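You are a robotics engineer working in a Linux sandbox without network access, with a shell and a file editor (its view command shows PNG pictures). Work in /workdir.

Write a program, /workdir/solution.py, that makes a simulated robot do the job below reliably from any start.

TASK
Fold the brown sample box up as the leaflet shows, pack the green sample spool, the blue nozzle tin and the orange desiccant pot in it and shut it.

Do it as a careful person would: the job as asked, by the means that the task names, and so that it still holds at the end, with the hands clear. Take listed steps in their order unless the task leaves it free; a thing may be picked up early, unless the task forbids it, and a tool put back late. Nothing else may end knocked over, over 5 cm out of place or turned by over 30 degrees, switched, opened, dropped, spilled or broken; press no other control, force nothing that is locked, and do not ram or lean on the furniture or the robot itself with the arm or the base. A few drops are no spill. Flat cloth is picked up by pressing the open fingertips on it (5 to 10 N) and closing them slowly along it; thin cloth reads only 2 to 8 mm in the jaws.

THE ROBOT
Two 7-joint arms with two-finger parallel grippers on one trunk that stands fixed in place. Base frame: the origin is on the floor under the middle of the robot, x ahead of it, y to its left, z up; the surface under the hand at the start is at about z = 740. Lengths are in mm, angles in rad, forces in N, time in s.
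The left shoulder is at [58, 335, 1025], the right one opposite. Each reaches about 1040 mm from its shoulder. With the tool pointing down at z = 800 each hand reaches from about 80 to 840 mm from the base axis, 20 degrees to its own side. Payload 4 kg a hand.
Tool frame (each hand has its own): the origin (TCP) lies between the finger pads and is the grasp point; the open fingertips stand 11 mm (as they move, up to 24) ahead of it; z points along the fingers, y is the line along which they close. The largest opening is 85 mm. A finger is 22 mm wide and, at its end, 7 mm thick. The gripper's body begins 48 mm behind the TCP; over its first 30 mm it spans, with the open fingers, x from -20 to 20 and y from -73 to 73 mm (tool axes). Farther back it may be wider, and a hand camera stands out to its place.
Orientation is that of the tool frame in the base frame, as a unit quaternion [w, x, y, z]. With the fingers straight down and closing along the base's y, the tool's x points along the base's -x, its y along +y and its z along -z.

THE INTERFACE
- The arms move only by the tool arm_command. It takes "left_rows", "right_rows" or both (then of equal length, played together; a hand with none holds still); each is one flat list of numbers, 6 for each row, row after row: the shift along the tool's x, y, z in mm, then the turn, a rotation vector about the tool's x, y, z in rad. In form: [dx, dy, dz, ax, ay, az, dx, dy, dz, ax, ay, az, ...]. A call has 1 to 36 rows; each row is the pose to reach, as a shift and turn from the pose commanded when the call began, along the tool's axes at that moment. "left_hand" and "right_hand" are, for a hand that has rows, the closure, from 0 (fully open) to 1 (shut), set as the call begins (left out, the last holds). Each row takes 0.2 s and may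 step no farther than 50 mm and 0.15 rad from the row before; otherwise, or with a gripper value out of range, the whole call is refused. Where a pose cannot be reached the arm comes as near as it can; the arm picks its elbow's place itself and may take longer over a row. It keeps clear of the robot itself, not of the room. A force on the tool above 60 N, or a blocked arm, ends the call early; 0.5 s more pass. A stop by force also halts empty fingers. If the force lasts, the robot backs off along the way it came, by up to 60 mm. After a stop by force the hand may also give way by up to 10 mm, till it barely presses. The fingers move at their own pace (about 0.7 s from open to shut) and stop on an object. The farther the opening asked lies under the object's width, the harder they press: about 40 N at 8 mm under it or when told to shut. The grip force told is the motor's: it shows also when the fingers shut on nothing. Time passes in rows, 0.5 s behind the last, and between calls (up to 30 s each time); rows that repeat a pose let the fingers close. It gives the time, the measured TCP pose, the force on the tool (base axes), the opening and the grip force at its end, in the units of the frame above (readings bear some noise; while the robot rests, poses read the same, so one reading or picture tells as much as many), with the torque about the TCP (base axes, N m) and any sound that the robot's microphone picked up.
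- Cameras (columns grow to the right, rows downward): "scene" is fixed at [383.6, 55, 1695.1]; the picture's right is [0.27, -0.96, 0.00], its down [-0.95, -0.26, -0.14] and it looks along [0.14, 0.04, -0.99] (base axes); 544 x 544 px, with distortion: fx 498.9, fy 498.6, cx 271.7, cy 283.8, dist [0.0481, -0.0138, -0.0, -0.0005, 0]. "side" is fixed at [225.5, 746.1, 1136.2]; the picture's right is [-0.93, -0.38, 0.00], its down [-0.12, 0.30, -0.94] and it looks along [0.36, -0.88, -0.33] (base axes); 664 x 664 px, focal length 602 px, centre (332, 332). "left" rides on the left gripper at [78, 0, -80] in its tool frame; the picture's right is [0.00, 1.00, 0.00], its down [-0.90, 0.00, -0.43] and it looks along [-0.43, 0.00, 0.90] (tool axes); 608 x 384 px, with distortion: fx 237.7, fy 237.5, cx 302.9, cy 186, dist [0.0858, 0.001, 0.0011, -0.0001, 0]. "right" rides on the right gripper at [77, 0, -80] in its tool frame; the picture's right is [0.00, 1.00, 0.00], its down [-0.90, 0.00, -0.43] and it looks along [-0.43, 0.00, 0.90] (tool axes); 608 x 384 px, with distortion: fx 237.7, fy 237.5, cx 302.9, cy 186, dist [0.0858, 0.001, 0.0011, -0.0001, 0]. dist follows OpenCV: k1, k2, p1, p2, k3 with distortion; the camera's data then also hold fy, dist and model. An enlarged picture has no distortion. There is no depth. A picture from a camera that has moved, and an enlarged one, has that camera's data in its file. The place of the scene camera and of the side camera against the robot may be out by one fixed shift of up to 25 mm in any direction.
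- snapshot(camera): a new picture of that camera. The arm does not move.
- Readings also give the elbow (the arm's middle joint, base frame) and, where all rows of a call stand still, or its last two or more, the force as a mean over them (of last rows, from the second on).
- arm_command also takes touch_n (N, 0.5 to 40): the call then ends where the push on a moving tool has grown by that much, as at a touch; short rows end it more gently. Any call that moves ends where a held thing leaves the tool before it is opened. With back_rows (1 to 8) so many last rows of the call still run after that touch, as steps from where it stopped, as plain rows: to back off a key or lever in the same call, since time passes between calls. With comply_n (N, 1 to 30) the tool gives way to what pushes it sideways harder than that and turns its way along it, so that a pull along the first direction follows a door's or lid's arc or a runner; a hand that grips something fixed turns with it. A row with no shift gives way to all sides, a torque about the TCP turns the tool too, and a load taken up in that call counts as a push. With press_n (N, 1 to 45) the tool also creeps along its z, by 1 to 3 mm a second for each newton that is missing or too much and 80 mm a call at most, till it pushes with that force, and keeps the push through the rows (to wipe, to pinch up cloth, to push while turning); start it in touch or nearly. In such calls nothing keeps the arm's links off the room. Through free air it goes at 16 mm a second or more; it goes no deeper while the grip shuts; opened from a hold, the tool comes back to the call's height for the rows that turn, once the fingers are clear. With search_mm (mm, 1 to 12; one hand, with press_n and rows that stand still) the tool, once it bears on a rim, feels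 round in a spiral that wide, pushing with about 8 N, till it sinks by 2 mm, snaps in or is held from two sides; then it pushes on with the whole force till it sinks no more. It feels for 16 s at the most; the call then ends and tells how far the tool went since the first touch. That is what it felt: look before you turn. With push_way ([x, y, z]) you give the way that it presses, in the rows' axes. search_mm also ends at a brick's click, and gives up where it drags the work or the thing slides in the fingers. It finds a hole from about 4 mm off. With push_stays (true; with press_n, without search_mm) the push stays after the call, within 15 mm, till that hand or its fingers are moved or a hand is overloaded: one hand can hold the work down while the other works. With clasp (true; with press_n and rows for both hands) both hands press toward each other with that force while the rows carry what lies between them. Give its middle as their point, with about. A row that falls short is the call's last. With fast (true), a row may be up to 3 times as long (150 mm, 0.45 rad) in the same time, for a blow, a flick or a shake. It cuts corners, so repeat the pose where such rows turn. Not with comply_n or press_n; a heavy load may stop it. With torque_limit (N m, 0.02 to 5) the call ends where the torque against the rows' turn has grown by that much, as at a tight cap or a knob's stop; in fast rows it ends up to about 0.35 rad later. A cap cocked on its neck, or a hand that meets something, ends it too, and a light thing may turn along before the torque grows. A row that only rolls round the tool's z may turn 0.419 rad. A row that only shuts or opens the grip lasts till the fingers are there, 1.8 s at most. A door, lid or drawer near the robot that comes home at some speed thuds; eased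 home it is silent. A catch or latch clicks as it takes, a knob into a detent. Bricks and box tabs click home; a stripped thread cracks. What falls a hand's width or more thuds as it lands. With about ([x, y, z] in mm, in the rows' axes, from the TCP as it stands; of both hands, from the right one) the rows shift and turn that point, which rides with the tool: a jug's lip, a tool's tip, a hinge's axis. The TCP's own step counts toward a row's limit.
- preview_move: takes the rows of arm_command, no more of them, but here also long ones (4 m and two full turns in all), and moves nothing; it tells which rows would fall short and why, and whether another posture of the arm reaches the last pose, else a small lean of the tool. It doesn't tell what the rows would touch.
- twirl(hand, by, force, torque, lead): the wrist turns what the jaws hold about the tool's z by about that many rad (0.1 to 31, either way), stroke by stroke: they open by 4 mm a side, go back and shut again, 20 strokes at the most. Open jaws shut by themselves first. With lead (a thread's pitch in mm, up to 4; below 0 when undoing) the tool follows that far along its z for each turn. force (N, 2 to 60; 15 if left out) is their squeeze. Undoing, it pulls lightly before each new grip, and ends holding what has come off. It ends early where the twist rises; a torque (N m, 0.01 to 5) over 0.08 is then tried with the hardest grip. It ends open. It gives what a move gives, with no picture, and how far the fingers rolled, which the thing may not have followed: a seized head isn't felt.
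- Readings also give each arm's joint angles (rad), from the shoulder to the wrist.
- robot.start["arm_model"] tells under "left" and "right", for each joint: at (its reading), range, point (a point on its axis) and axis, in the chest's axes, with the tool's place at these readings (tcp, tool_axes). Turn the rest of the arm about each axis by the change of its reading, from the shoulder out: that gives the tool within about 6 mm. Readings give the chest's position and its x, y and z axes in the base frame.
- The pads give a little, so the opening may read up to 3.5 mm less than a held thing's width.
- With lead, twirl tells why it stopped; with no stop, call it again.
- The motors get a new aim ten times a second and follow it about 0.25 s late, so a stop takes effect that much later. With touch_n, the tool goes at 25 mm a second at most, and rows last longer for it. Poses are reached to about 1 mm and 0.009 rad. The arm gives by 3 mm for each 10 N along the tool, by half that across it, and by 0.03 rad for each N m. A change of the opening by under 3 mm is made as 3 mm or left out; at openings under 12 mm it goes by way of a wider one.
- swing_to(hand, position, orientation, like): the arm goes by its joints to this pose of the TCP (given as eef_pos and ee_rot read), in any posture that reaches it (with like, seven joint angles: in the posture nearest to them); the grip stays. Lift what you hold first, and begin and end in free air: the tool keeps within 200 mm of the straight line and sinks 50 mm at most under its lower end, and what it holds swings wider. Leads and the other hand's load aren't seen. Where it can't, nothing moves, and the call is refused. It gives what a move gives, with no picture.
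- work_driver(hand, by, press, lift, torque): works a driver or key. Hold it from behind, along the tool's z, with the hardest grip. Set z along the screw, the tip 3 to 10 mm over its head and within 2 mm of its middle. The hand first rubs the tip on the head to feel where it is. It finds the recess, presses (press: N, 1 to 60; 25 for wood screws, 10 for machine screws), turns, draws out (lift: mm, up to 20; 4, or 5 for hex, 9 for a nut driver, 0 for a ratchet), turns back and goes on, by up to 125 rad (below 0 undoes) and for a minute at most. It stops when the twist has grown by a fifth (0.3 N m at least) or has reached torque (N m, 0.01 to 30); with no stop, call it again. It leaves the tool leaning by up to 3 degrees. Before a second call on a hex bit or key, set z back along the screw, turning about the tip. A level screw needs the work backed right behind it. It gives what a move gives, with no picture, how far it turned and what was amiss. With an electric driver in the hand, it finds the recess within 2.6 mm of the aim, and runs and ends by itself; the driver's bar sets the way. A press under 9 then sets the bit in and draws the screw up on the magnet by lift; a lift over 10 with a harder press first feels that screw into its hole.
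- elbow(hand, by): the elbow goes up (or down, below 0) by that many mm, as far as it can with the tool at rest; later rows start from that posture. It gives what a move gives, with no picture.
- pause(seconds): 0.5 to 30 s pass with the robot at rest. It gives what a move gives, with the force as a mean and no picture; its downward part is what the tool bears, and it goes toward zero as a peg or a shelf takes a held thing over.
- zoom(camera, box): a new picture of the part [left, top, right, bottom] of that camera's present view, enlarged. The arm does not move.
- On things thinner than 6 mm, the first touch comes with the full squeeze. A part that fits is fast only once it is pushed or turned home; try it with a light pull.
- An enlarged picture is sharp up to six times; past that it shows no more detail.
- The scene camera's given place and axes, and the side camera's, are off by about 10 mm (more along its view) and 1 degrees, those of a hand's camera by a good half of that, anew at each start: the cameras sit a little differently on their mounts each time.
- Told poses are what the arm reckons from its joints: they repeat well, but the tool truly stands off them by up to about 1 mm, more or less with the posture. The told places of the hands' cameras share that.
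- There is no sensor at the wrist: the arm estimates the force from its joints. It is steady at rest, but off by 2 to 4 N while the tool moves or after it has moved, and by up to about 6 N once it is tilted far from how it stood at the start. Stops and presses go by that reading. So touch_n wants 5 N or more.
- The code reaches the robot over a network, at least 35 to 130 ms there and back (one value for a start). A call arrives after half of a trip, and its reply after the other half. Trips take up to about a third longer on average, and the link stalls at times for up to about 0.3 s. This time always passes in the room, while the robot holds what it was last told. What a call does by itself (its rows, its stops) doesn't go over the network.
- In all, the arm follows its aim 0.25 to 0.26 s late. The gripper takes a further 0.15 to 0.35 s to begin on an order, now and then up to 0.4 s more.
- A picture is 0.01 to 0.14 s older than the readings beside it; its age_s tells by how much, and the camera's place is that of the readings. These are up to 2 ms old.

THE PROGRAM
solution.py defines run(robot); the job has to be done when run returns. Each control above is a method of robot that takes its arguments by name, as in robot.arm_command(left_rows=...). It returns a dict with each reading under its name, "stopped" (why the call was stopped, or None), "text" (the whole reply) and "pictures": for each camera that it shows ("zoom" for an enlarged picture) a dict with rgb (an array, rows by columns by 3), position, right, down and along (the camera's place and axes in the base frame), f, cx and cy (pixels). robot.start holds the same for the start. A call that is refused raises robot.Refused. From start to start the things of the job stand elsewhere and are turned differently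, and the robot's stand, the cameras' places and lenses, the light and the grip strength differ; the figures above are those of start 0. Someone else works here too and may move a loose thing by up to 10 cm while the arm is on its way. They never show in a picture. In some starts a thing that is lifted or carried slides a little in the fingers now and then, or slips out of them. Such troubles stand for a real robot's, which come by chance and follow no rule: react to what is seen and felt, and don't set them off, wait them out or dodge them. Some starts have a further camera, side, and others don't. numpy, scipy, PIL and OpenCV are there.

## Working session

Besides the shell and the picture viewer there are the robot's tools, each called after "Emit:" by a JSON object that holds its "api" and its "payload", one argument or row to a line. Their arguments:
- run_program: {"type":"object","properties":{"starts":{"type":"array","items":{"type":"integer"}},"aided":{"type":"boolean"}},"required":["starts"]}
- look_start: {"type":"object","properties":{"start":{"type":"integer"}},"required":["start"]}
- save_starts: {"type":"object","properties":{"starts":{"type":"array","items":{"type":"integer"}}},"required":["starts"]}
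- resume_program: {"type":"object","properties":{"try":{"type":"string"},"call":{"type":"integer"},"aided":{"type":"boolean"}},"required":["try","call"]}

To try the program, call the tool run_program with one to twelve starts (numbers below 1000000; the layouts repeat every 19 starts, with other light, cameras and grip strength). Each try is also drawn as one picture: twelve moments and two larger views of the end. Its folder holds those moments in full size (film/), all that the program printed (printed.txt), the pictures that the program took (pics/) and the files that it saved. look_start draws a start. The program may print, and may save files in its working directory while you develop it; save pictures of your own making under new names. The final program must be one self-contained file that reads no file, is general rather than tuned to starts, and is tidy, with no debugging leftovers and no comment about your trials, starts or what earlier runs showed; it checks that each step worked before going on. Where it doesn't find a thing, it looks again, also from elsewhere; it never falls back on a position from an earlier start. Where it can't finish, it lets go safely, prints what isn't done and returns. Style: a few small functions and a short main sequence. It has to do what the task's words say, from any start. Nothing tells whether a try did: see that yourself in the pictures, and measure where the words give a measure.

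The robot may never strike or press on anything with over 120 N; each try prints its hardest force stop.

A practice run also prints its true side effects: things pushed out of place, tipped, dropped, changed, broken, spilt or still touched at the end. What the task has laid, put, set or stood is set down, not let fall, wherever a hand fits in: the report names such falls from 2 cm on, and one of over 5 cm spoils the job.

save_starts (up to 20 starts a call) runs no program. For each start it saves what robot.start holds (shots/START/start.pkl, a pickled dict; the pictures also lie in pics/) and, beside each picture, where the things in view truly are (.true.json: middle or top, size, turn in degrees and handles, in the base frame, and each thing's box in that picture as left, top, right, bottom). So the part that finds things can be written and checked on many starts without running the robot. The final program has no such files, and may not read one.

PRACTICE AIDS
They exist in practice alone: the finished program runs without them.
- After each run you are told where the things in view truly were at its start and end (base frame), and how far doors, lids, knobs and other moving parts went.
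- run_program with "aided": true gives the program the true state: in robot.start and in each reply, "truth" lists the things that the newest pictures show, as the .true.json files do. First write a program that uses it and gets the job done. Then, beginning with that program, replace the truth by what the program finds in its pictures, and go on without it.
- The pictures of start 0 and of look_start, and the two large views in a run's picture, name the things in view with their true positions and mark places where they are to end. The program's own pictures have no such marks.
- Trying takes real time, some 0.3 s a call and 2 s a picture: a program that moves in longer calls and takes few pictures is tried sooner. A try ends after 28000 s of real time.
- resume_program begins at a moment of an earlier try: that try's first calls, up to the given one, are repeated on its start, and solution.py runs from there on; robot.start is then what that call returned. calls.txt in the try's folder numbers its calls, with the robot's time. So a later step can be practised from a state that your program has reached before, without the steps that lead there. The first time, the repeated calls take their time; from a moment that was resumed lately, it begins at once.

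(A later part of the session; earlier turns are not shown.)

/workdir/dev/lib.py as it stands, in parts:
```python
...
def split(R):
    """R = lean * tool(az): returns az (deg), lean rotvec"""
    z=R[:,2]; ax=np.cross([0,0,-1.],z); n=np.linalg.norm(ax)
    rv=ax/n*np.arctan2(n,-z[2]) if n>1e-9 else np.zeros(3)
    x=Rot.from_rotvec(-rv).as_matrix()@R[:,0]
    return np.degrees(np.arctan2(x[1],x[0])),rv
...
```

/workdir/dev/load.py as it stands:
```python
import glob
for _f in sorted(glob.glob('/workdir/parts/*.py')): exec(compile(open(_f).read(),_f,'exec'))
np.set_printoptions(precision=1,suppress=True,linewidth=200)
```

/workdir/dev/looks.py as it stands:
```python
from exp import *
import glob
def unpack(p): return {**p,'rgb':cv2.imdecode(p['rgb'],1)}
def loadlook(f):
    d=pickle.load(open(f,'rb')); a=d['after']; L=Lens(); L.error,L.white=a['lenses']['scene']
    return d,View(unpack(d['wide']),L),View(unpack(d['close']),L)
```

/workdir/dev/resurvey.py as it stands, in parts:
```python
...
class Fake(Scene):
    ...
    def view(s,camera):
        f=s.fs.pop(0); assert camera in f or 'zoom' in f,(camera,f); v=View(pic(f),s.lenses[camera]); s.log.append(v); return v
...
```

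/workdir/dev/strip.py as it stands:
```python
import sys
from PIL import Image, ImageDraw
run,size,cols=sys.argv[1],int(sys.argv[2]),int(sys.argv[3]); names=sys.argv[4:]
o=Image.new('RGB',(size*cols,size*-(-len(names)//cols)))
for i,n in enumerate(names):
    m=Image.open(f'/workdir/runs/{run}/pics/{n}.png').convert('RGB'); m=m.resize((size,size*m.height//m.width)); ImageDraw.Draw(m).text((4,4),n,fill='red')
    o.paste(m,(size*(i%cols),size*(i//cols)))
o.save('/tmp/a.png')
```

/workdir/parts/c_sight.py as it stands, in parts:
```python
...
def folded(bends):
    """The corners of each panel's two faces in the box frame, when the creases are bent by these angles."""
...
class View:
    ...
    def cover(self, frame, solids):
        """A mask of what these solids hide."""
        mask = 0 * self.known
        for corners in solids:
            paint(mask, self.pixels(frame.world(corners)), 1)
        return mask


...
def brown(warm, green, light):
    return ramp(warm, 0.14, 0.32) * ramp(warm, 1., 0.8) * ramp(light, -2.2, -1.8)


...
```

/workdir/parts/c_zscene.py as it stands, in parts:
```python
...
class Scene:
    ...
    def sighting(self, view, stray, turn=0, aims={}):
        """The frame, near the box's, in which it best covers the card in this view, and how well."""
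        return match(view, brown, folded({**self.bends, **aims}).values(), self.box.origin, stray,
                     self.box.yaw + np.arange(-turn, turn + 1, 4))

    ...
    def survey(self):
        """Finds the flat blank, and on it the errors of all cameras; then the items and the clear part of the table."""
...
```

```bash
cd /workdir && cat parts/d_steps.py
```

```text
# ---------------------------------------------------------------- folding the tray

FLOOR = 2.5         # the height at which fingertips bear on flat card
BEAR = 15.          # N with which a finger bears on an edge, so that friction lifts it
SET = 6.            # s for which a crease is held overbent, so that it stays


def chain_end(lengths, bends, short=0.):
    """Where the outer face of a chain of bent panels ends, less short: (out from the crease, up)."""
    slopes = np.cumsum(bends)
    lengths = np.r_[lengths[:-1], lengths[-1] - short]
    return np.array([lengths @ cos(slopes) + 1.5 * sin(slopes[-1]),
                     lengths @ sin(slopes) + 1.5 - 1.5 * cos(slopes[-1])])


def push(slope, along, across):
    """A force toward the crease along a panel at this slope, and across it the way it folds."""
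    return across * unit(slope + 90) - along * unit(slope)


def holder_options(box, spots):
    """Ways to press on the card, at one or more points each; the hand leans only along its narrow side."""
    for spot, heading, lean in itertools.product(spots, range(0, 360, 45), (0, -10, 10, -20, 20)):
        points = np.atleast_2d(spot) + [0, 0, FINGER * abs(sin(lean))]
        yield 0., None, [box.pose(point, heading, lean * unit(heading)) for point in points]


class Team:
    """A step in which one hand holds the card down, and answers each push, while the other works on it.

    Making a team plans the step.  Its bends are those at which the creases should rest afterward.
    """
    height, weight, openings = TRAVEL, 28., (0, 0)      # of the way in; N of the hold; of worker and holder

    def __init__(self, scene, options, holds):
        self.scene, self.arms = scene, scene.arms
        workers, holders = (ranked(ways, scene.obstacles(), self.height) for ways in (options, holds))
        least = 6
        while True:
            self.cost, room, work, hold = best_pair(workers, holders, self.mismatch, least)
            if not work:
                raise Trouble('no room for both hands')
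            if scene.allows(hold, work):
                break
            unfit = next((plan for plan in (work, hold) if not scene.allows(plan)), None)
            workers, holders = ([plan for plan in plans if plan is not unfit] for plans in (workers, holders))
            least = least if unfit else room + 5
        self.hand, self.choice, self.path = work.hand, work.choice, work.path
        self.holder, (self.spot, *self.later) = hold.hand, hold.path

    def mismatch(self, choice, hold):
        return 0.

    def holding(self, force=(0, 0, 0)):
        return pressing(self.holder, self.spot, [-force[0], -force[1], -self.weight])

    def begin(self):
        self.arms.enter(self.holder, self.spot, self.openings[1], self.height)
        self.arms.move({self.holder: [raised(self.spot, 60)]})
        self.scene.confirm()
        self.arms.move({self.holder: [raised(self.spot, 12), self.spot, self.holding()]})
        self.arms.enter(self.hand, self.path[0], self.openings[0], self.height)

    def stroke(self, steps, opening=None):
        """Runs the working hand through (pose, force), while the other holds against it."""
        work = np.array([pressing(self.hand, pose, force) for pose, force in steps])
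        work[:, 3] += 360 * np.round((self.path[0][3] - work[:, 3]) / 360)
        self.arms.move({self.hand: work, self.holder: [self.holding(force) for _, force in steps]},
                       None if opening is None else {self.hand: opening})

    def glide(self, poses, opening=None):
        self.stroke([(pose, np.zeros(3)) for pose in poses], opening)

    def end(self):
        """Lets go, and leaves by the way that the hands came."""
        for hand, opening in zip((self.hand, self.holder), self.openings):
            if self.arms.opening(hand) < opening - 5:
                self.arms.grip(hand, opening)
        with contextlib.suppress(Trouble):
            if self.arms.away(self.hand):
                way_back = self.arms.aim[self.hand], self.path[0]
                self.arms.move({self.hand: [raised(pose, self.height) for pose in way_back]})
            self.arms.park(self.hand, height=self.height)
        if self.arms.aim[self.holder][2] < self.spot[2]:
            self.arms.move({self.holder: [self.spot]})
        self.arms.park(self.holder, self.hand, height=self.height)

    def done(self):
        return all(abs(self.scene.bends[name] - bend) < 18 for name, bend in self.bends.items())


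def at_crease(crease, choice, place, force=(0, 0), tilt=0.):
    """The pose and force for shut fingers whose inner lower edge is at place, (out, up) from the crease."""
    spot, heading, lean = choice[0], choice[1], np.add(choice[2], [tilt, 0])
    axes = tool_axes([0, 0, 0, heading, *lean])
    tip = [place[0], spot, place[1] + 7 * abs(axes[2, 1])] + FINGER * axes[:, 0] * np.sign(axes[0, 0])
    return crease.pose(tip, heading, lean), spin([force[0], 0, force[1]], crease.yaw)


class Fold(Team):
    """Folds a chain of panels about a crease whose frame has x pointing out along the flat card."""
    shares, slope, grip, force = [1], 60, 7, 8

    def __init__(self, scene, crease, spots, holds):
        self.crease, self.length = crease, sum(self.lengths)
        reach = [(self.length + 7, 0), (self.length / 2, self.length / 2), chain_end(self.lengths, self.shapes[-1], 8)]
        usable = [spot for spot in spots if not scene.brink(crease.world([self.length, spot, 0]))]
        choices = itertools.product(usable, (0, 180), itertools.product((0, -8), (0, -12, 12, -22, 22)))
        options = [(abs(choice[0]) / 25 - choice[2][0] / 2, choice,
                    [at_crease(crease, choice, place)[0] for place in reach]) for choice in choices]
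        super().__init__(scene, options, holder_options(scene.box, [(*hold, FLOOR) for hold in holds]))

    def mismatch(self, choice, hold):
        return abs(self.crease.local(hold[:3])[1] - choice[0]) / 12

    def trace(self, points):
        self.stroke([at_crease(self.crease, self.choice, *point) for point in points])

    def feel_edge(self, force):
        """Bears on the flat panel's edge and sets the crease by where that is."""
        start, edge = self.length + 7, (self.length, 0)
        self.trace([((start, 10),), ((start, 4),), ((start, 0), (0, -5))])
        for _ in range(3):
            self.trace([(edge, (-force, -5))] * 2)
            expected, _ = at_crease(self.crease, self.choice, edge)
            miss = (self.arms.pose(self.hand) - expected)[:2] @ unit(self.crease.yaw)
            self.crease = self.crease.part(miss, 0, 0)
            if abs(miss) < 2:
                return
        raise Trouble('no edge where the panel should end')

    def lift(self):
        """Lifts the edge by friction, far enough to leave it standing off the table."""
        for force in (BEAR, BEAR + 3, BEAR + 6):
            self.feel_edge(force)
            points = [(chain_end(self.lengths, np.multiply(self.shares, s)), push(s, force, min(s / 6 - 2, 3)))
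                      for s in np.arange(0, self.slope + 1, 5)]
            self.trace(points[:7])
            held = np.linalg.norm(self.arms.give(self.hand)) > 4
            if held:
                self.trace(points[7:])
                self.arms.wait(2)
            (out, up), far = points[-1 if held else 6][0], self.length + 7
            self.trace([((out + 10, up + 2),), ((far, up * 0.7),), ((far, 1),)])
            if held:
                return
        raise Trouble('the edge slips off the fingers')

    def bend(self):
        """Pushes the panels through their shapes, reaching past the edge, and holds the last."""
        points = []
        for bends in self.shapes:
            slope = sum(bends)
            place = chain_end(self.lengths, bends, self.grip * (slope >= 90)) - [0, self.grip * (slope < 90)]
            points.append((np.maximum(place, [-np.inf, 1]), push(slope, 4 * max(0, cos(slope)), 4)))
        self.trace(points + [(points[-1][0], push(slope, 0, self.force))])
        self.arms.wait(SET)
        self.trace([(place,) for place, _ in points[:len(points) // 4:-1]])

    def work(self):
        if sum(max(0, self.scene.bends.get(name, 0)) for name in self.bends) < 40:
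            self.lift()
        else:
            self.trace([((self.length + 7, 1),)])
        self.bend()


class Side(Fold):
    lengths, grip, force, shapes = [41.3], 8, 10, np.linspace([20], [153], 12)

    def __init__(self, scene, side):
        sign, self.bends = SIDES[side], {f'{side} side': 88, f'{side} front ear': -24, f'{side} back ear': -24}
        super().__init__(scene, scene.box.part(91.5 * sign, 0, 90 - 90 * sign), (0, -30, 30),
                         [(-55 * sign, y) for y in (-30, 0, 30)])


class Ears(Team):
    """Swings in the two ears of a side, and sets that side upright again."""

    def __init__(self, scene, side):
        self.box, self.sign = scene.box, SIDES[side]
        self.bends = {f'{side} front ear': 86, f'{side} back ear': 86}
        leans = [(0, 0)] + [lean * unit(way) for lean in (10, 20) for way in range(0, 360, 45)]
        options = [(0., choice, [pose for end in (-1, 1) for pose in self.sweep(choice, end)[::2]])
                   for choice in itertools.product(range(0, 360, 45), leans)]
        super().__init__(scene, options, holder_options(self.box, [(-50 * self.sign, y, FLOOR) for y in (-25, 0, 25)]))

    def touching(self, choice, point, way):
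        """The pose of shut fingers beside an upright panel that passes through the point and faces this way."""
        point, out = np.array([point, [*unit(way), 0]]) * [self.sign, 1, 1]
        x, y, z = out @ tool_axes([0, 0, 0, choice[0], *choice[1]])
        return self.box.pose(point + out * (1.5 + FINGER * abs(x) + 9 * abs(y) + 25 * max(0, z)), *choice)

    def sweep(self, choice, end):
        """Poses that swing an ear round; the fingers rise and roll toward its root, so as not to drag it down."""
        angles = np.linspace(-55, 156, 15)
        share = ramp(angles, 25, 115)
        points = np.c_[[92.5, 65.7 * end] + ((44 - 17 * share) * unit(end * (angles + 90))).T, 10 + 17 * share]
        return [self.touching(choice, point, end * angle) for point, angle in zip(points, angles)]

    def work(self):
        for end in (-1, 1):
            poses = self.sweep(self.choice, end)
            self.glide([raised(poses[0], 62)] + poses)
            self.arms.wait(SET)
            self.glide(poses[:7:-1] + [raised(poses[8], 62)])
        nudge = (110, 62), (110, 26), *[(88, 26)] * 3, (110, 26)
        self.glide([self.touching(self.choice, [x, 0, z], 0) for x, z in nudge])

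    def done(self):
        return all(self.scene.ear(name) > 60 for name in self.bends)


class Front(Fold):
    """Raises the front wall with its top and the inner wall."""
    lengths, shares, slope, grip, force = [41.1, 6.8, 38.1], (0, 0.7, 0.3), 65, 16, 4
    shapes = [(0, 15, 3), (0, 24, 6), (8, 32, 10), (20, 38, 13), (35, 40, 13), (50, 40, 13), (70, 36, 12), (92, 32, 8)]
    bends = {'front wall': 49, 'wall top': 24, 'inner wall': 7}

    def __init__(self, scene):
        super().__init__(scene, scene.box.part(0, -69, -90), (0, -20, 20), [(x, 45) for x in (-30, 0, 30)])

    def work(self):
        super().work()
        self.trace([((60, 50),)])


def drawback(opening):
    """How far the open fingertips stand behind the shut ones."""
    return 57 * (cos(5.9) - np.sqrt(1 - (opening / 114 - sin(5.9)) ** 2))


def straddling(crease, choice, place, opening, lean):
    """The pose of open jaws, leaning outward, whose inner pad ends at place, (out, up) from the crease."""
    spot, heading, aside = choice
    out, up = place + opening / 2 * unit(-lean) - drawback(opening) * unit(90 - lean)
    return crease.pose([out, spot, up], heading, (lean, aside))


class Lock(Team):
    """One hand rolls the inner wall over the ears and pinches it; the other then presses its tabs home."""
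    height, openings, bends = 110., (44, 0), {'front wall': 90, 'wall top': 84, 'inner wall': 96}
    # Bends of the three creases and the hand's lean, for each opening of the jaws.
    stages = [[((30, 24, 7), 10), ((49, 24, 7), 14), ((70, 30, 15), 20), ((86, 30, 18), 25), ((86, 36, 30), 25),
               ((87, 45, 45), 25)],
              [((90, 55, 55), 25)], [((90, 65, 63), 22)], [((90, 74, 68), 12)], [((90, 82, 71), 2)]]

    def __init__(self, scene):
        self.crease = scene.box.part(0, -69, -90)
        options = [(0., choice, [self.rolling(choice, *shape)[0] for stage in self.stages for shape in stage])
                   for choice in itertools.product((-35, 35), (-90, 90), (0, -10, 10))]
        holds = holder_options(scene.box, [[(x / 2, 45, FLOOR), (x, -64, 44)] for x in (-72, 72)])
        # A fingertip that leans outward would bear on the wall itself, and not drive the tabs down.
        super().__init__(scene, options, [hold for hold in holds if hold[2][0][4:] @ unit(self.crease.yaw) < 1])

    def rolling(self, choice, bends, lean):
        """The pose, force and opening that hold the panels in this shape."""
        place = chain_end(Front.lengths, bends, 8) + 7 * np.clip((180 - lean - sum(bends)) / 15, 0, 1) * unit(-lean)
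        opening = 44 if sum(bends) < 180 else (1.5 - place[0]) / cos(lean)
        return straddling(self.crease, choice, place, opening, lean), [0, 0, 3 * min(0, cos(sum(bends)))], opening

    def pinch(self, opening, pull=0.):
        """Moves the jaws on the doubled wall, low down, while the hand pulls it outward."""
        width = self.arms.opening(self.hand)
        pose = straddling(self.crease, self.choice, np.array([1.5 - width, 6]), width, 0)
        self.stroke([(pose, spin([pull, 0, 0], self.crease.yaw))] * 4, opening)

    def work(self):
        self.arms.clicks = 0
        for stage in self.stages:
            steps = [self.rolling(self.choice, *shape) for shape in stage]
            self.stroke([step[:2] for step in steps + steps[-1:] * 2], steps[-1][2])
        self.pinch(29)
        for _ in range(8):
            self.pinch(0, 14)
            if self.arms.opening(self.hand) < 12.5:
                break
            self.pinch(self.arms.opening(self.hand) + 4, 14)
        self.pinch(0)
        floor, self.spot = self.spot, self.later[0]
        self.arms.move({self.holder: [floor, raised(floor, 62), raised(self.spot, 62), self.spot, self.holding()]})
        for self.weight in (30, 36, 42, 48):
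            self.pinch(15)
            if self.arms.clicks >= 2:
                return
            self.pinch(0)
        self.pinch(70)
        raise Trouble('the tabs do not click')

    def done(self):
        return self.arms.clicks >= 2 or super().done()


# ---------------------------------------------------------------- folding the lid

class Wing(Fold):
    lengths, shapes = [31], np.linspace([20], [157], 13)

    def __init__(self, scene, side):
        sign, self.bends = SIDES[side], {f'{side} wing': 94}
        super().__init__(scene, scene.box.part(86.8 * sign, 187, 90 - 90 * sign), (0, -12, 12),
                         [(-48 * sign, y) for y in (160, 187, 210)])


class Flap(Fold):
    """Bends the flap only so far that it springs against the front wall, which keeps the lid shut."""
    lengths, shapes, bends = [32.4], np.linspace([20], [95], 13), {'flap': 59}

    def __init__(self, scene):
        super().__init__(scene, scene.box.part(0, 238, 90), (0, -40, 40), [(x, 135) for x in (-50, 0, 50)])


BACK = 41.2         # the back wall's height


class Back(Team):
    """One hand holds a side wall; the other swings the back wall up by a wing, which keeps the lid straight."""
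    height, weight, openings, bends = 185., 0., (30, 24), {'back wall': 40}

    def __init__(self, scene):
        self.crease = scene.box.part(0, 69, 90)
        options = [(0., choice, [self.on_wing(choice, bend) for bend in (0, 45, 90)])
                   for choice in itertools.product((-85.5, 85.5), (0, 180))]
        holds = [(0., None, [scene.box.pose([x, -28, 24], heading, (0, -lean))])
                 for x, heading, lean in itertools.product((-91.5, 91.5), (-90, 90), (20, 35))]
        super().__init__(scene, options, holds)

    def on_wing(self, choice, bend, off=0.):
        """The pose of jaws on a wing when the back wall stands at this angle, or drawn off it."""
        spot, heading = choice
        lean = 42 - 0.8 * bend
        out, up = chain_end([BACK + 62], [bend]) + 18 * unit(bend + 90) + off * unit(90 - lean)
        return self.crease.pose([out, spot, up], heading, (lean, 0))

    def swing(self, bends, opening=None):
        self.glide([self.on_wing(self.choice, bend) for bend in bends], opening)

    def work(self):
        self.arms.grip(self.holder, 0)
        self.swing([0])
        self.swing([0] * 4, 0)
        self.swing(range(0, 91, 6))
        self.arms.wait(SET)
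        self.swing(range(90, 50, -6))
        self.swing([54] * 4, 30)
        self.glide([self.on_wing(self.choice, 54, 40)])


class Shut(Team):
    """One hand rolls the lid over; the other backs the front wall, then tucks the flap in."""
    height, weight, bends = 185., 0., {'back wall': 87, 'lid': 92, 'flap': 89}
    # Bends of the back wall and the lid, how far from its crease the lid is pushed, the hand's lean and its push.
    roll = [(16, 0, 145, 45, 0), (20, 0, 104, 45, 0), (40, 0, 104, 45, 0), (55, 4, 100, 45, 0), (70, 8, 100, 40, 0),
            (72, 8, 36, 35, 0), (80, 9, 36, 28, 1), (90, 12, 36, 20, 2), (90, 25, 36, 15, 4), (90, 40, 36, 10, 4),
            (90, 52, 36, 8, 4), (89, 66, 36, 8, 4)]
    press = [(88, 78, 36, 0, 9), *[(88, 85, 36, 0, 13)] * 4]
    # The way of the other finger, (out, up) from the front wall's foot, its lean and its push.
    tuck = [((12, 28), 20, 0), ((0.5, 28), 20, 0), ((16, 36), 0, 0), ((16, 62), 0, 0), ((7, 62), 0, 0), ((0, 54), 0, 3),
            ((-5, 49), 0, 4), ((-10, 45), 0, 5), ((-5, 45), 0, 0)]

    def __init__(self, scene):
        self.crease, self.front = scene.box.part(0, 69, 90), scene.box.part(0, -69, -90)
        choices = [(0, 0, (0, aside)) for aside in (0, -10, 10)]
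        options = [(0., choice, [self.closing(choice, *shape)[0] for shape in self.roll[::2] + self.press[-1:]])
                   for choice in choices]
        holds = [(0., None, [at_crease(self.front, choice, place, tilt=lean)[0] for place, lean, _ in self.tuck])
                 for choice in choices]
        super().__init__(scene, options, holds)

    def closing(self, choice, wall, lid, reach, tilt, force):
        return at_crease(self.crease, choice, chain_end([BACK, reach], [wall, lid]), push(wall + lid, 0, force), tilt)

    def close(self, shapes):
        self.stroke([self.closing(self.choice, *shape) for shape in shapes])

    def work(self):
        way = [pressing(self.holder, pose, spin([-force, 0, 0], self.front.yaw))
               for pose, (*_, force) in zip(self.later, self.tuck[1:])]
        self.spot = way[0]
        self.close(self.roll)
        self.scene.bends.update({'back wall': 46, 'lid': 38})       # where the lid would spring back to
        self.arms.move({self.holder: way[1:-1]})
        self.spot = way[-2]
        self.close(self.press)
        self.spot = way[-1]
        self.close(self.press[1:] + [(88, 82, 36, 0, 6)])
        self.arms.move({self.holder: [way[4], way[1]]})
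        self.spot = way[1]
        self.close(self.roll[-2:-1])

    def done(self):
        return super().done() and not self.scene.in_sight
```

```bash
cd /workdir && ls runs | tail -30 && grep -H . runs/13[3-9]*/printed.txt | cut -c1-200 | head -60
```

```text
120_start84
121_start84
122_start84
123_start84
124_start83
125_start102
125_start103
125_start110
125_start85
125_start86
125_start87
125_start88
125_start89
125_start90
125_start92
125_start93
125_start94
133_start1004
133_start103
133_start1031
133_start1038
133_start1073
133_start1103
133_start1113
133_start1116
133_start1124
133_start1128
134_start103
135_start103
136_start103
runs/133_start1004/printed.txt:Pack: stopped in row 8 (left hand): the held thing left the tool; the commanded pose is now the measured one
runs/133_start1004/printed.txt:The box is folded, packed and shut.
runs/133_start103/printed.txt:Pack: the orange desiccant pot has been moved
runs/133_start103/printed.txt:Pack: the orange desiccant pot has been moved
runs/133_start103/printed.txt:The box is folded, packed and shut.
runs/133_start1031/printed.txt:The box is folded, packed and shut.
runs/133_start1038/printed.txt:The box is folded, packed and shut.
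runs/133_start1073/printed.txt:Pack: stopped in row 5 (left hand): the held thing left the tool; the commanded pose is now the measured one
runs/133_start1073/printed.txt:Pack: stopped in row 5 (left hand): the held thing left the tool; the commanded pose is now the measured one
runs/133_start1073/printed.txt:Pack: the box has been moved
runs/133_start1073/printed.txt:Pack: the box has been moved
runs/133_start1073/printed.txt:The box is folded, packed and shut.
runs/133_start1103/printed.txt:The box is folded, packed and shut.
runs/133_start1113/printed.txt:The box is folded, packed and shut.
runs/133_start1116/printed.txt:The box is folded, packed and shut.
runs/133_start1124/printed.txt:The box is folded, packed and shut.
runs/133_start1128/printed.txt:The box is folded, packed and shut.
```

```bash
cd /workdir && grep -l "box has been moved" runs/1[1-3]*/printed.txt | head -40; ls dev; cat dev/rebuild.py; cat dev/ends.py
```

```text
runs/115_start72/printed.txt
runs/133_start1073/printed.txt
__pycache__
brief.sh
build.sh
d_steps_old.py
droptest.py
ends.py
ev_bright.py
ev_confirm.py
ev_confirm2.py
ev_crops.py
ev_ears.py
ev_ears2.py
ev_far.py
ev_hand.py
ev_hover.py
ev_inbox.py
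ev_items.py
ev_moved.py
ev_overhang.py
ev_parked.py
ev_regress.py
ev_route.py
ev_search.py
ev_seat.py
exp.py
falltest.py
hov.py
hov2.py
lib.py
lk.sh
load.py
logs.sh
looks.py
mk_parked.py
off.py
parked.pkl
prim.py
rebuild.py
rect.py
relook.py
replay.py
resurvey.py
show.py
shutspy.py
shuttest.py
sol_lid.py
strip.py
sv.py
sv2.py
t_lock.py
traced.sh
tracer.py
var_white.py
"""Rebuilds the scene of an unaided run from its pictures, up to the nth zoom, for resume_program."""
import tracer
from tracer import *
import resurvey
def rebuild(robot,run,steps):
    F=resurvey.Fake(run); F.survey()
    for aims in steps:
        while 'zoom' not in F.fs[1]: F.fs.pop(0)
        if isinstance(aims,Frame): F.box=aims; aims={}
        F.look(aims); F.bends.update(aims)
    install(); robot.start=dict(robot.pause(seconds=0.5)); R=Robot(robot); S=Scene(Arms(R))
    for h in HANDS: S.arms.aim[h]=np.r_[PARK[h],S.arms.aim[h][3],0,0]
    S.box,S.bends,S.top,S.items,S.lenses=F.box,F.bends,F.top,F.items,F.lenses
    return S
def side(s): return {f'{s} side': 88, f'{s} front ear': -24, f'{s} back ear': -24}
import sys,glob,cv2,numpy as np
ims=[]
for d in sorted(glob.glob(f'/workdir/runs/{sys.argv[1]}_*')):
    f=sorted(glob.glob(d+'/pics/*zoom.png'),key=lambda f:int(f.split('/')[-1].split('_')[0]))[-1]
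    im=cv2.resize(cv2.imread(f),(250,250),interpolation=cv2.INTER_AREA); cv2.putText(im,d.split('start')[1],(4,18),0,.6,(0,0,255),2); ims.append(im)
ims+=[0*ims[0]]*(-len(ims)%5)
cv2.imwrite('/tmp/a.png',np.vstack([np.hstack(ims[i:i+5]) for i in range(0,len(ims),5)]))
```

```bash
cd /workdir && cat dev/ev_confirm2.py; cat dev/resurvey.py; cat runs/115_start72/printed.txt; grep -n "snapshot\|zoom" runs/133_start1073/calls.txt | sed -n 20,60p | cut -c1-120; ls runs/133_start1073/pics | tr '\n' ' '
```

```text
from looks import *
import json,sys
from multiprocessing import Pool
def cases(run):
    looks=sorted(glob.glob(f'{run}/look*.pkl')); fs=sorted(glob.glob(f'{run}/pics/*.json'))
    fs=[f for f in fs if not f.split('/')[-1].startswith('000')]
    k=-2; out=[]
    for f,g in zip(fs,fs[1:]+['']):
        if f.endswith('scene.json'):
            if g.endswith('zoom.json'): k+=1
            elif 0<=k<len(looks): out.append((f,looks[k]))
    return out
def ev(c):
    f,l=c; a=pickle.load(open(l,'rb'))['after']
    p=json.load(open(f)); p={k:(np.array(v) if isinstance(v,list) else v) for k,v in p.items()}
    p['rgb']=cv2.imread(f[:-4]+'png')[...,::-1]; L=Lens(); L.error,L.white=a['lenses']['scene']; v=View(p,L)
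    box=Frame(*a['box']); panels=folded(a['bends']).values(); r=[]
    for sh in ([0,0,0],[12,0,0],[0,-12,0],[30,30,0]):
        o=box.origin+sh
        here=match(v,brown,panels,o,4,[box.yaw])[1]; best=match(v,brown,panels,o,130,box.yaw+np.arange(-12,13,4))[1]
        r.append(best-here); r.append(best)
        if not any(sh): r.append(here)
    return f[len('/workdir/runs/'):],r
if __name__=='__main__':
    C=[c for run in sorted(glob.glob('/workdir/runs/08[58]_*')) for c in cases(run)]
    R=Pool(8).map(ev,C); A=np.array([r for _,r in R]); print(len(A))
    print(np.percentile(A,[0,5,25,50,75,95,100],axis=0).round(2))
    for f,r in sorted(R,key=lambda x:-x[1][0])[:12]: print(f,np.round(r,2).tolist())
"""Replays Scene.survey on the recorded pictures of a run."""
import sys; sys.path.insert(0,'/workdir/dev')
from load import *
import json
def pic(f):
    p=json.load(open(f[:-3]+'json')); p={k:(np.array(v) if isinstance(v,list) else v) for k,v in p.items()}
    p['rgb']=cv2.imread(f)[...,::-1]; return p
def files(run): return [f for f in sorted(glob.glob(f'/workdir/runs/{run}/pics/*.png'),key=lambda f:int(f.split('/')[-1].split('_')[0])) if '/000_' not in f]
class Fake(Scene):
    def __init__(s,run):
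        super().__init__(type('A',(),{})()); s.fs=files(run); s.log=[]
        s.arms.aim={h:np.r_[PARK[h],bearing(PARK[h]-SHOULDER[h]),0,0] for h in HANDS}; s.arms.opening=lambda h:85
    def view(s,camera):
        f=s.fs.pop(0); assert camera in f or 'zoom' in f,(camera,f); v=View(pic(f),s.lenses[camera]); s.log.append(v); return v
    def close_up(s,wide): return s.view('scene')
    def hand_views(s,hand,target): return [s.view(hand) for _ in range(3)]
if __name__=='__main__':
    S=Fake(sys.argv[1]); S.survey()
    print(S.box.origin,S.box.yaw,S.top,{n:f.origin for n,f in S.items.items()},[l.error for l in S.lenses.values()])
    import off; T=off.true_things(int(sys.argv[1].split('start')[1])); print({n:T[n]['centre'] for n in ITEMS},off.TOPS[int(sys.argv[1].split('start')[1])%19])
    for v in (S.log[0],S.log[8]):
        q=np.r_[T[POT]['centre'][:2],0]; u=v.pixels(q+[0,0,28]).astype(int); print('known',v.known[u[1],u[0]],'tones',v.tones[u[1]-7,u[0]]*100,v.tones[u[1]-25,u[0]]*100)
        k=v.known; v.known=0*k; print(match(v,white,[ITEMS[POT].shape],q,16,[0])[1]); v.known=k
    v=S.log[8]; cv2.imwrite('/tmp/a.png',np.hstack([S.log[0].picture['rgb'][...,::-1],(v.picture['rgb'][...,::-1]*(1-.5*v.known[...,None])).astype(np.uint8)]))
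Seat: the box has been moved
Seat: the box has been moved
Seat: the box has been moved
Seat: the box has been moved
Stopped, as the step Seat  keeps failing. Not done: .
85:85 180.2 s snapshot
99:99 224.9 s snapshot
100:100 225.3 s zoom
105:105 236.2 s snapshot
119:119 284.3 s snapshot
120:120 284.7 s zoom
143:143 296.9 s snapshot
160:160 336.2 s snapshot
161:161 336.7 s zoom
165:165 343.9 s snapshot
185:185 380.4 s snapshot
186:186 380.9 s zoom
190:190 388.1 s snapshot
196:196 396.0 s snapshot
197:197 396.3 s zoom
201:201 400.2 s snapshot
205:205 407.1 s snapshot
209:209 412.7 s snapshot
210:210 413.0 s zoom
214:214 421.6 s snapshot
220:220 432.1 s snapshot
221:221 432.3 s zoom
226:226 439.4 s snapshot
230:230 448.5 s snapshot
234:234 457.8 s snapshot
235:235 458.1 s zoom
240:240 464.6 s snapshot
244:244 473.3 s snapshot
248:248 482.5 s snapshot
249:249 482.8 s zoom
253:253 487.1 s snapshot
257:257 494.3 s snapshot
261:261 500.6 s snapshot
262:262 500.9 s zoom
267:267 507.1 s snapshot
271:271 516.9 s snapshot
275:275 522.6 s snapshot
276:276 522.9 s zoom
284:284 535.1 s snapshot
290:290 546.9 s snapshot
291:291 547.1 s zoom
000_left.json 000_left.png 000_right.json 000_right.png 000_scene.json 000_scene.png 000_side.json 000_side.png 004_scene.json 004_scene.png 005_zoom.json 005_zoom.png 007_left.json 007_left.png 009_left.json 009_left.png 013_left.json 013_left.png 017_right.json 017_right.png 019_right.json 019_right.png 023_right.json 023_right.png 026_scene.json 026_scene.png 027_zoom.json 027_zoom.png 037_scene.json 037_scene.png 044_scene.json 044_scene.png 045_zoom.json 045_zoom.png 052_scene.json 052_scene.png 074_scene.json 074_scene.png 075_zoom.json 075_zoom.png 080_scene.json 080_scene.png 100_scene.json 100_scene.png 101_zoom.json 101_zoom.png 105_scene.json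 105_scene.png 122_scene.json 122_scene.png 123_zoom.json 123_zoom.png 128_scene.json 128_scene.png 145_scene.json 145_scene.png 146_zoom.json 146_zoom.png 169_scene.json 169_scene.png 188_scene.json 188_scene.png 189_zoom.json 189_zoom.png 193_scene.json 193_scene.png 214_scene.json 214_scene.png 215_zoom.json 215_zoom.png 219_left.json 219_left.png 225_scene.json 225_scene.png 226_zoom.json 226_zoom.png 230_left.json 230_left.png 234_scene.json 234_scene.png 238_scene.json 238_scene.png 239_zoom.json 239_zoom.png 243_left.json 243_left.png 249_scene.json 249_scene.png 250_zoom.json 250_zoom.png 255_left.json 255_left.png 259_scene.json 259_scene.png 263_scene.json 263_scene.png 264_zoom.json 264_zoom.png 269_right.json 269_right.png 273_scene.json 273_scene.png 277_scene.json 277_scene.png 278_zoom.json 278_zoom.png 282_right.json 282_right.png 286_scene.json 286_scene.png 290_scene.json 290_scene.png 291_zoom.json 291_zoom.png 296_right.json 296_right.png 300_scene.json 300_scene.png 304_scene.json 304_scene.png 305_zoom.json 305_zoom.png 313_scene.json 313_scene.png 319_scene.json 319_scene.png 320_zoom.json 320_zoom.png 337_scene.json 337_scene.png 356_scene.json 356_scene.png 357_zoom.json 357_zoom.png 361_scene.json 361_scene.png 379_scene.json 379_scene.png 380_zoom.json 380_zoom.png 384_scene.json 384_scene.png 401_scene.json 401_scene.png 402_zoom.json 402_zoom.png 406_scene.json 406_scene.png 423_scene.json 423_scene.png 424_zoom.json 424_zoom.png 432_scene.json 432_scene.png 447_scene.json 447_scene.png 448_zoom.json 448_zoom.png 452_scene.json 452_scene.png 464_scene.json 464_scene.png 465_zoom.json 465_zoom.png 468_scene.json 468_scene.png 471_scene.json 471_scene.png 472_zoom.json 472_zoom.png 
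```

```bash
cd /workdir && python3 dev/strip.py 133_start1073 400 4 250_zoom 259_scene 264_zoom 273_scene 277_scene 286_scene 290_scene 300_scene
```

```text
(no output)
```

View /tmp/a.png

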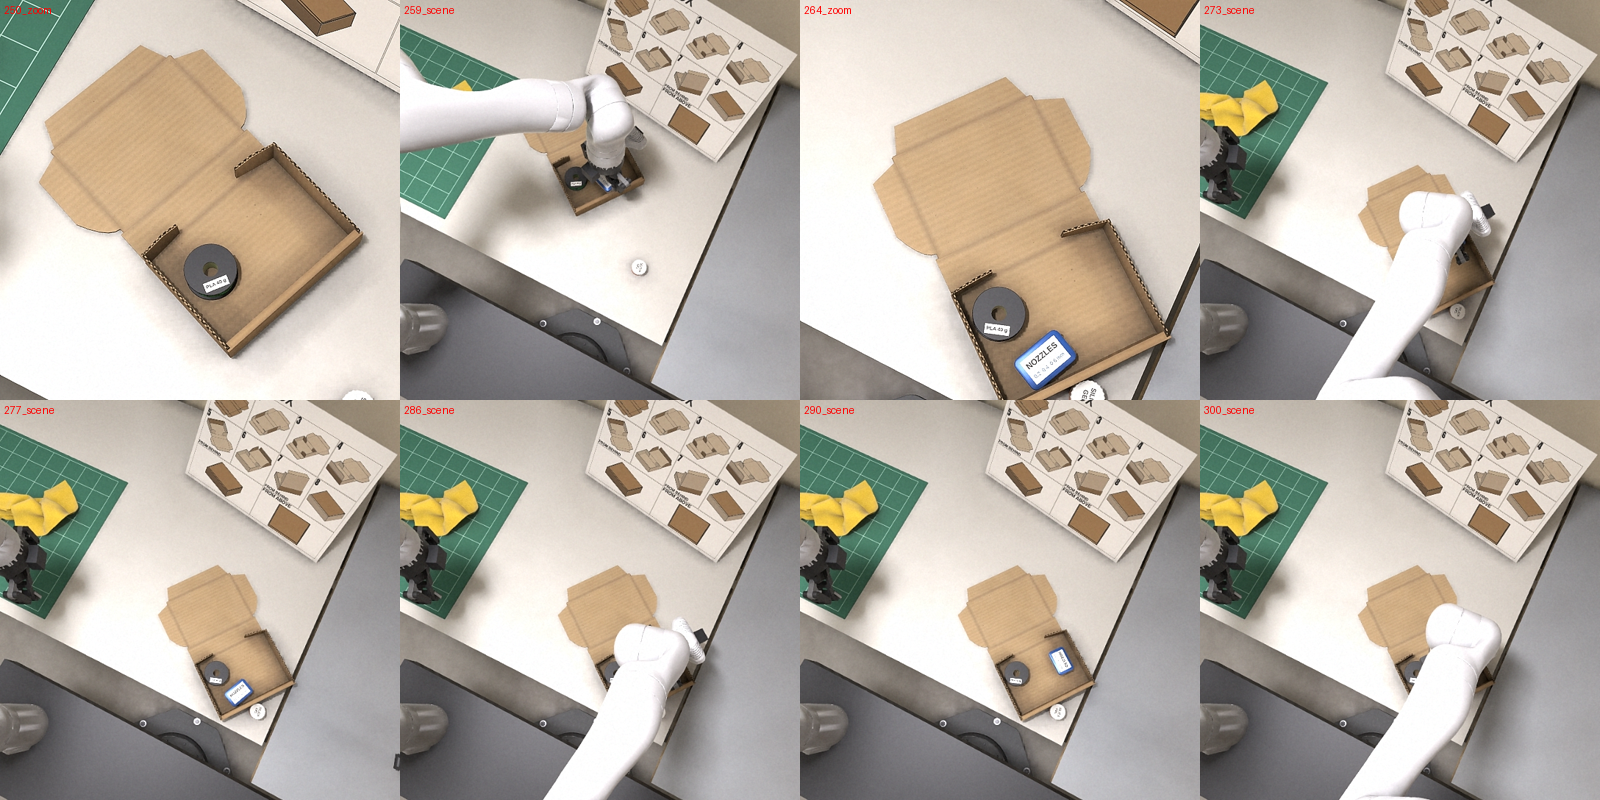

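```bash
cd /workdir && cat > /tmp/c.py <<'P'
import sys; sys.path.insert(0,'/workdir/dev')
from resurvey import *
F=Fake('133_start1073'); F.survey()
F.bends={'left side':88,'right side':88,'left front ear':86,'left back ear':86,'right front ear':86,'right back ear':86,'front wall': 90, 'wall top': 84, 'inner wall': 96}
def upto(n):
    while int(F.fs[0].split('/')[-1].split('_')[0])<n: F.fs.pop(0)
for look,conf in ((214,None),(225,234),(238,None),(249,259),(263,273),(277,286),(290,300)):
    upto(look); F.look(); print(look,F.box.origin.round(1),round(F.box.yaw,1))
    if conf:
        upto(conf); v=F.view('scene'); b,s=F.sighting(v,130,12); print('  ',conf,b.origin.round(1),round(b.yaw,1),round(s,2),round(F.sighting(v,4)[1],2))
        if conf==273: cv2.imwrite('/tmp/a.png',np.hstack([v.picture['rgb'][...,::-1],np.dstack([255*brown(*cv2.split(v.tones)),255*v.cover(F.box,folded(F.bends).values()),120*v.cover(b,folded(F.bends).values())]).astype(np.uint8)]))
P
python3 /tmp/c.py
```

```text
214 [491.7 126.6   0. ] -21.2
225 [491.8 126.6   0. ] -21.2
   234 [491.8 126.6   0. ] -21.2 0.34 0.34
238 [490.8 127.    0. ] -21.4
249 [491.7 126.6   0. ] -21.2
   259 [547.7 140.6   0. ] -33.2 0.32 0.22
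263 [416.9 -14.3   0. ] -38.4
   273 [378.9 -58.3   0. ] -38.4 0.42 0.14
277 [381.3 -58.3   0. ] -37.5
   286 [381.3 -58.3   0. ] -37.5 0.53 0.53
290 [380.8 -59.1   0. ] -37.3
   300 [380.8 -59.1   0. ] -37.3 0.51 0.51
```

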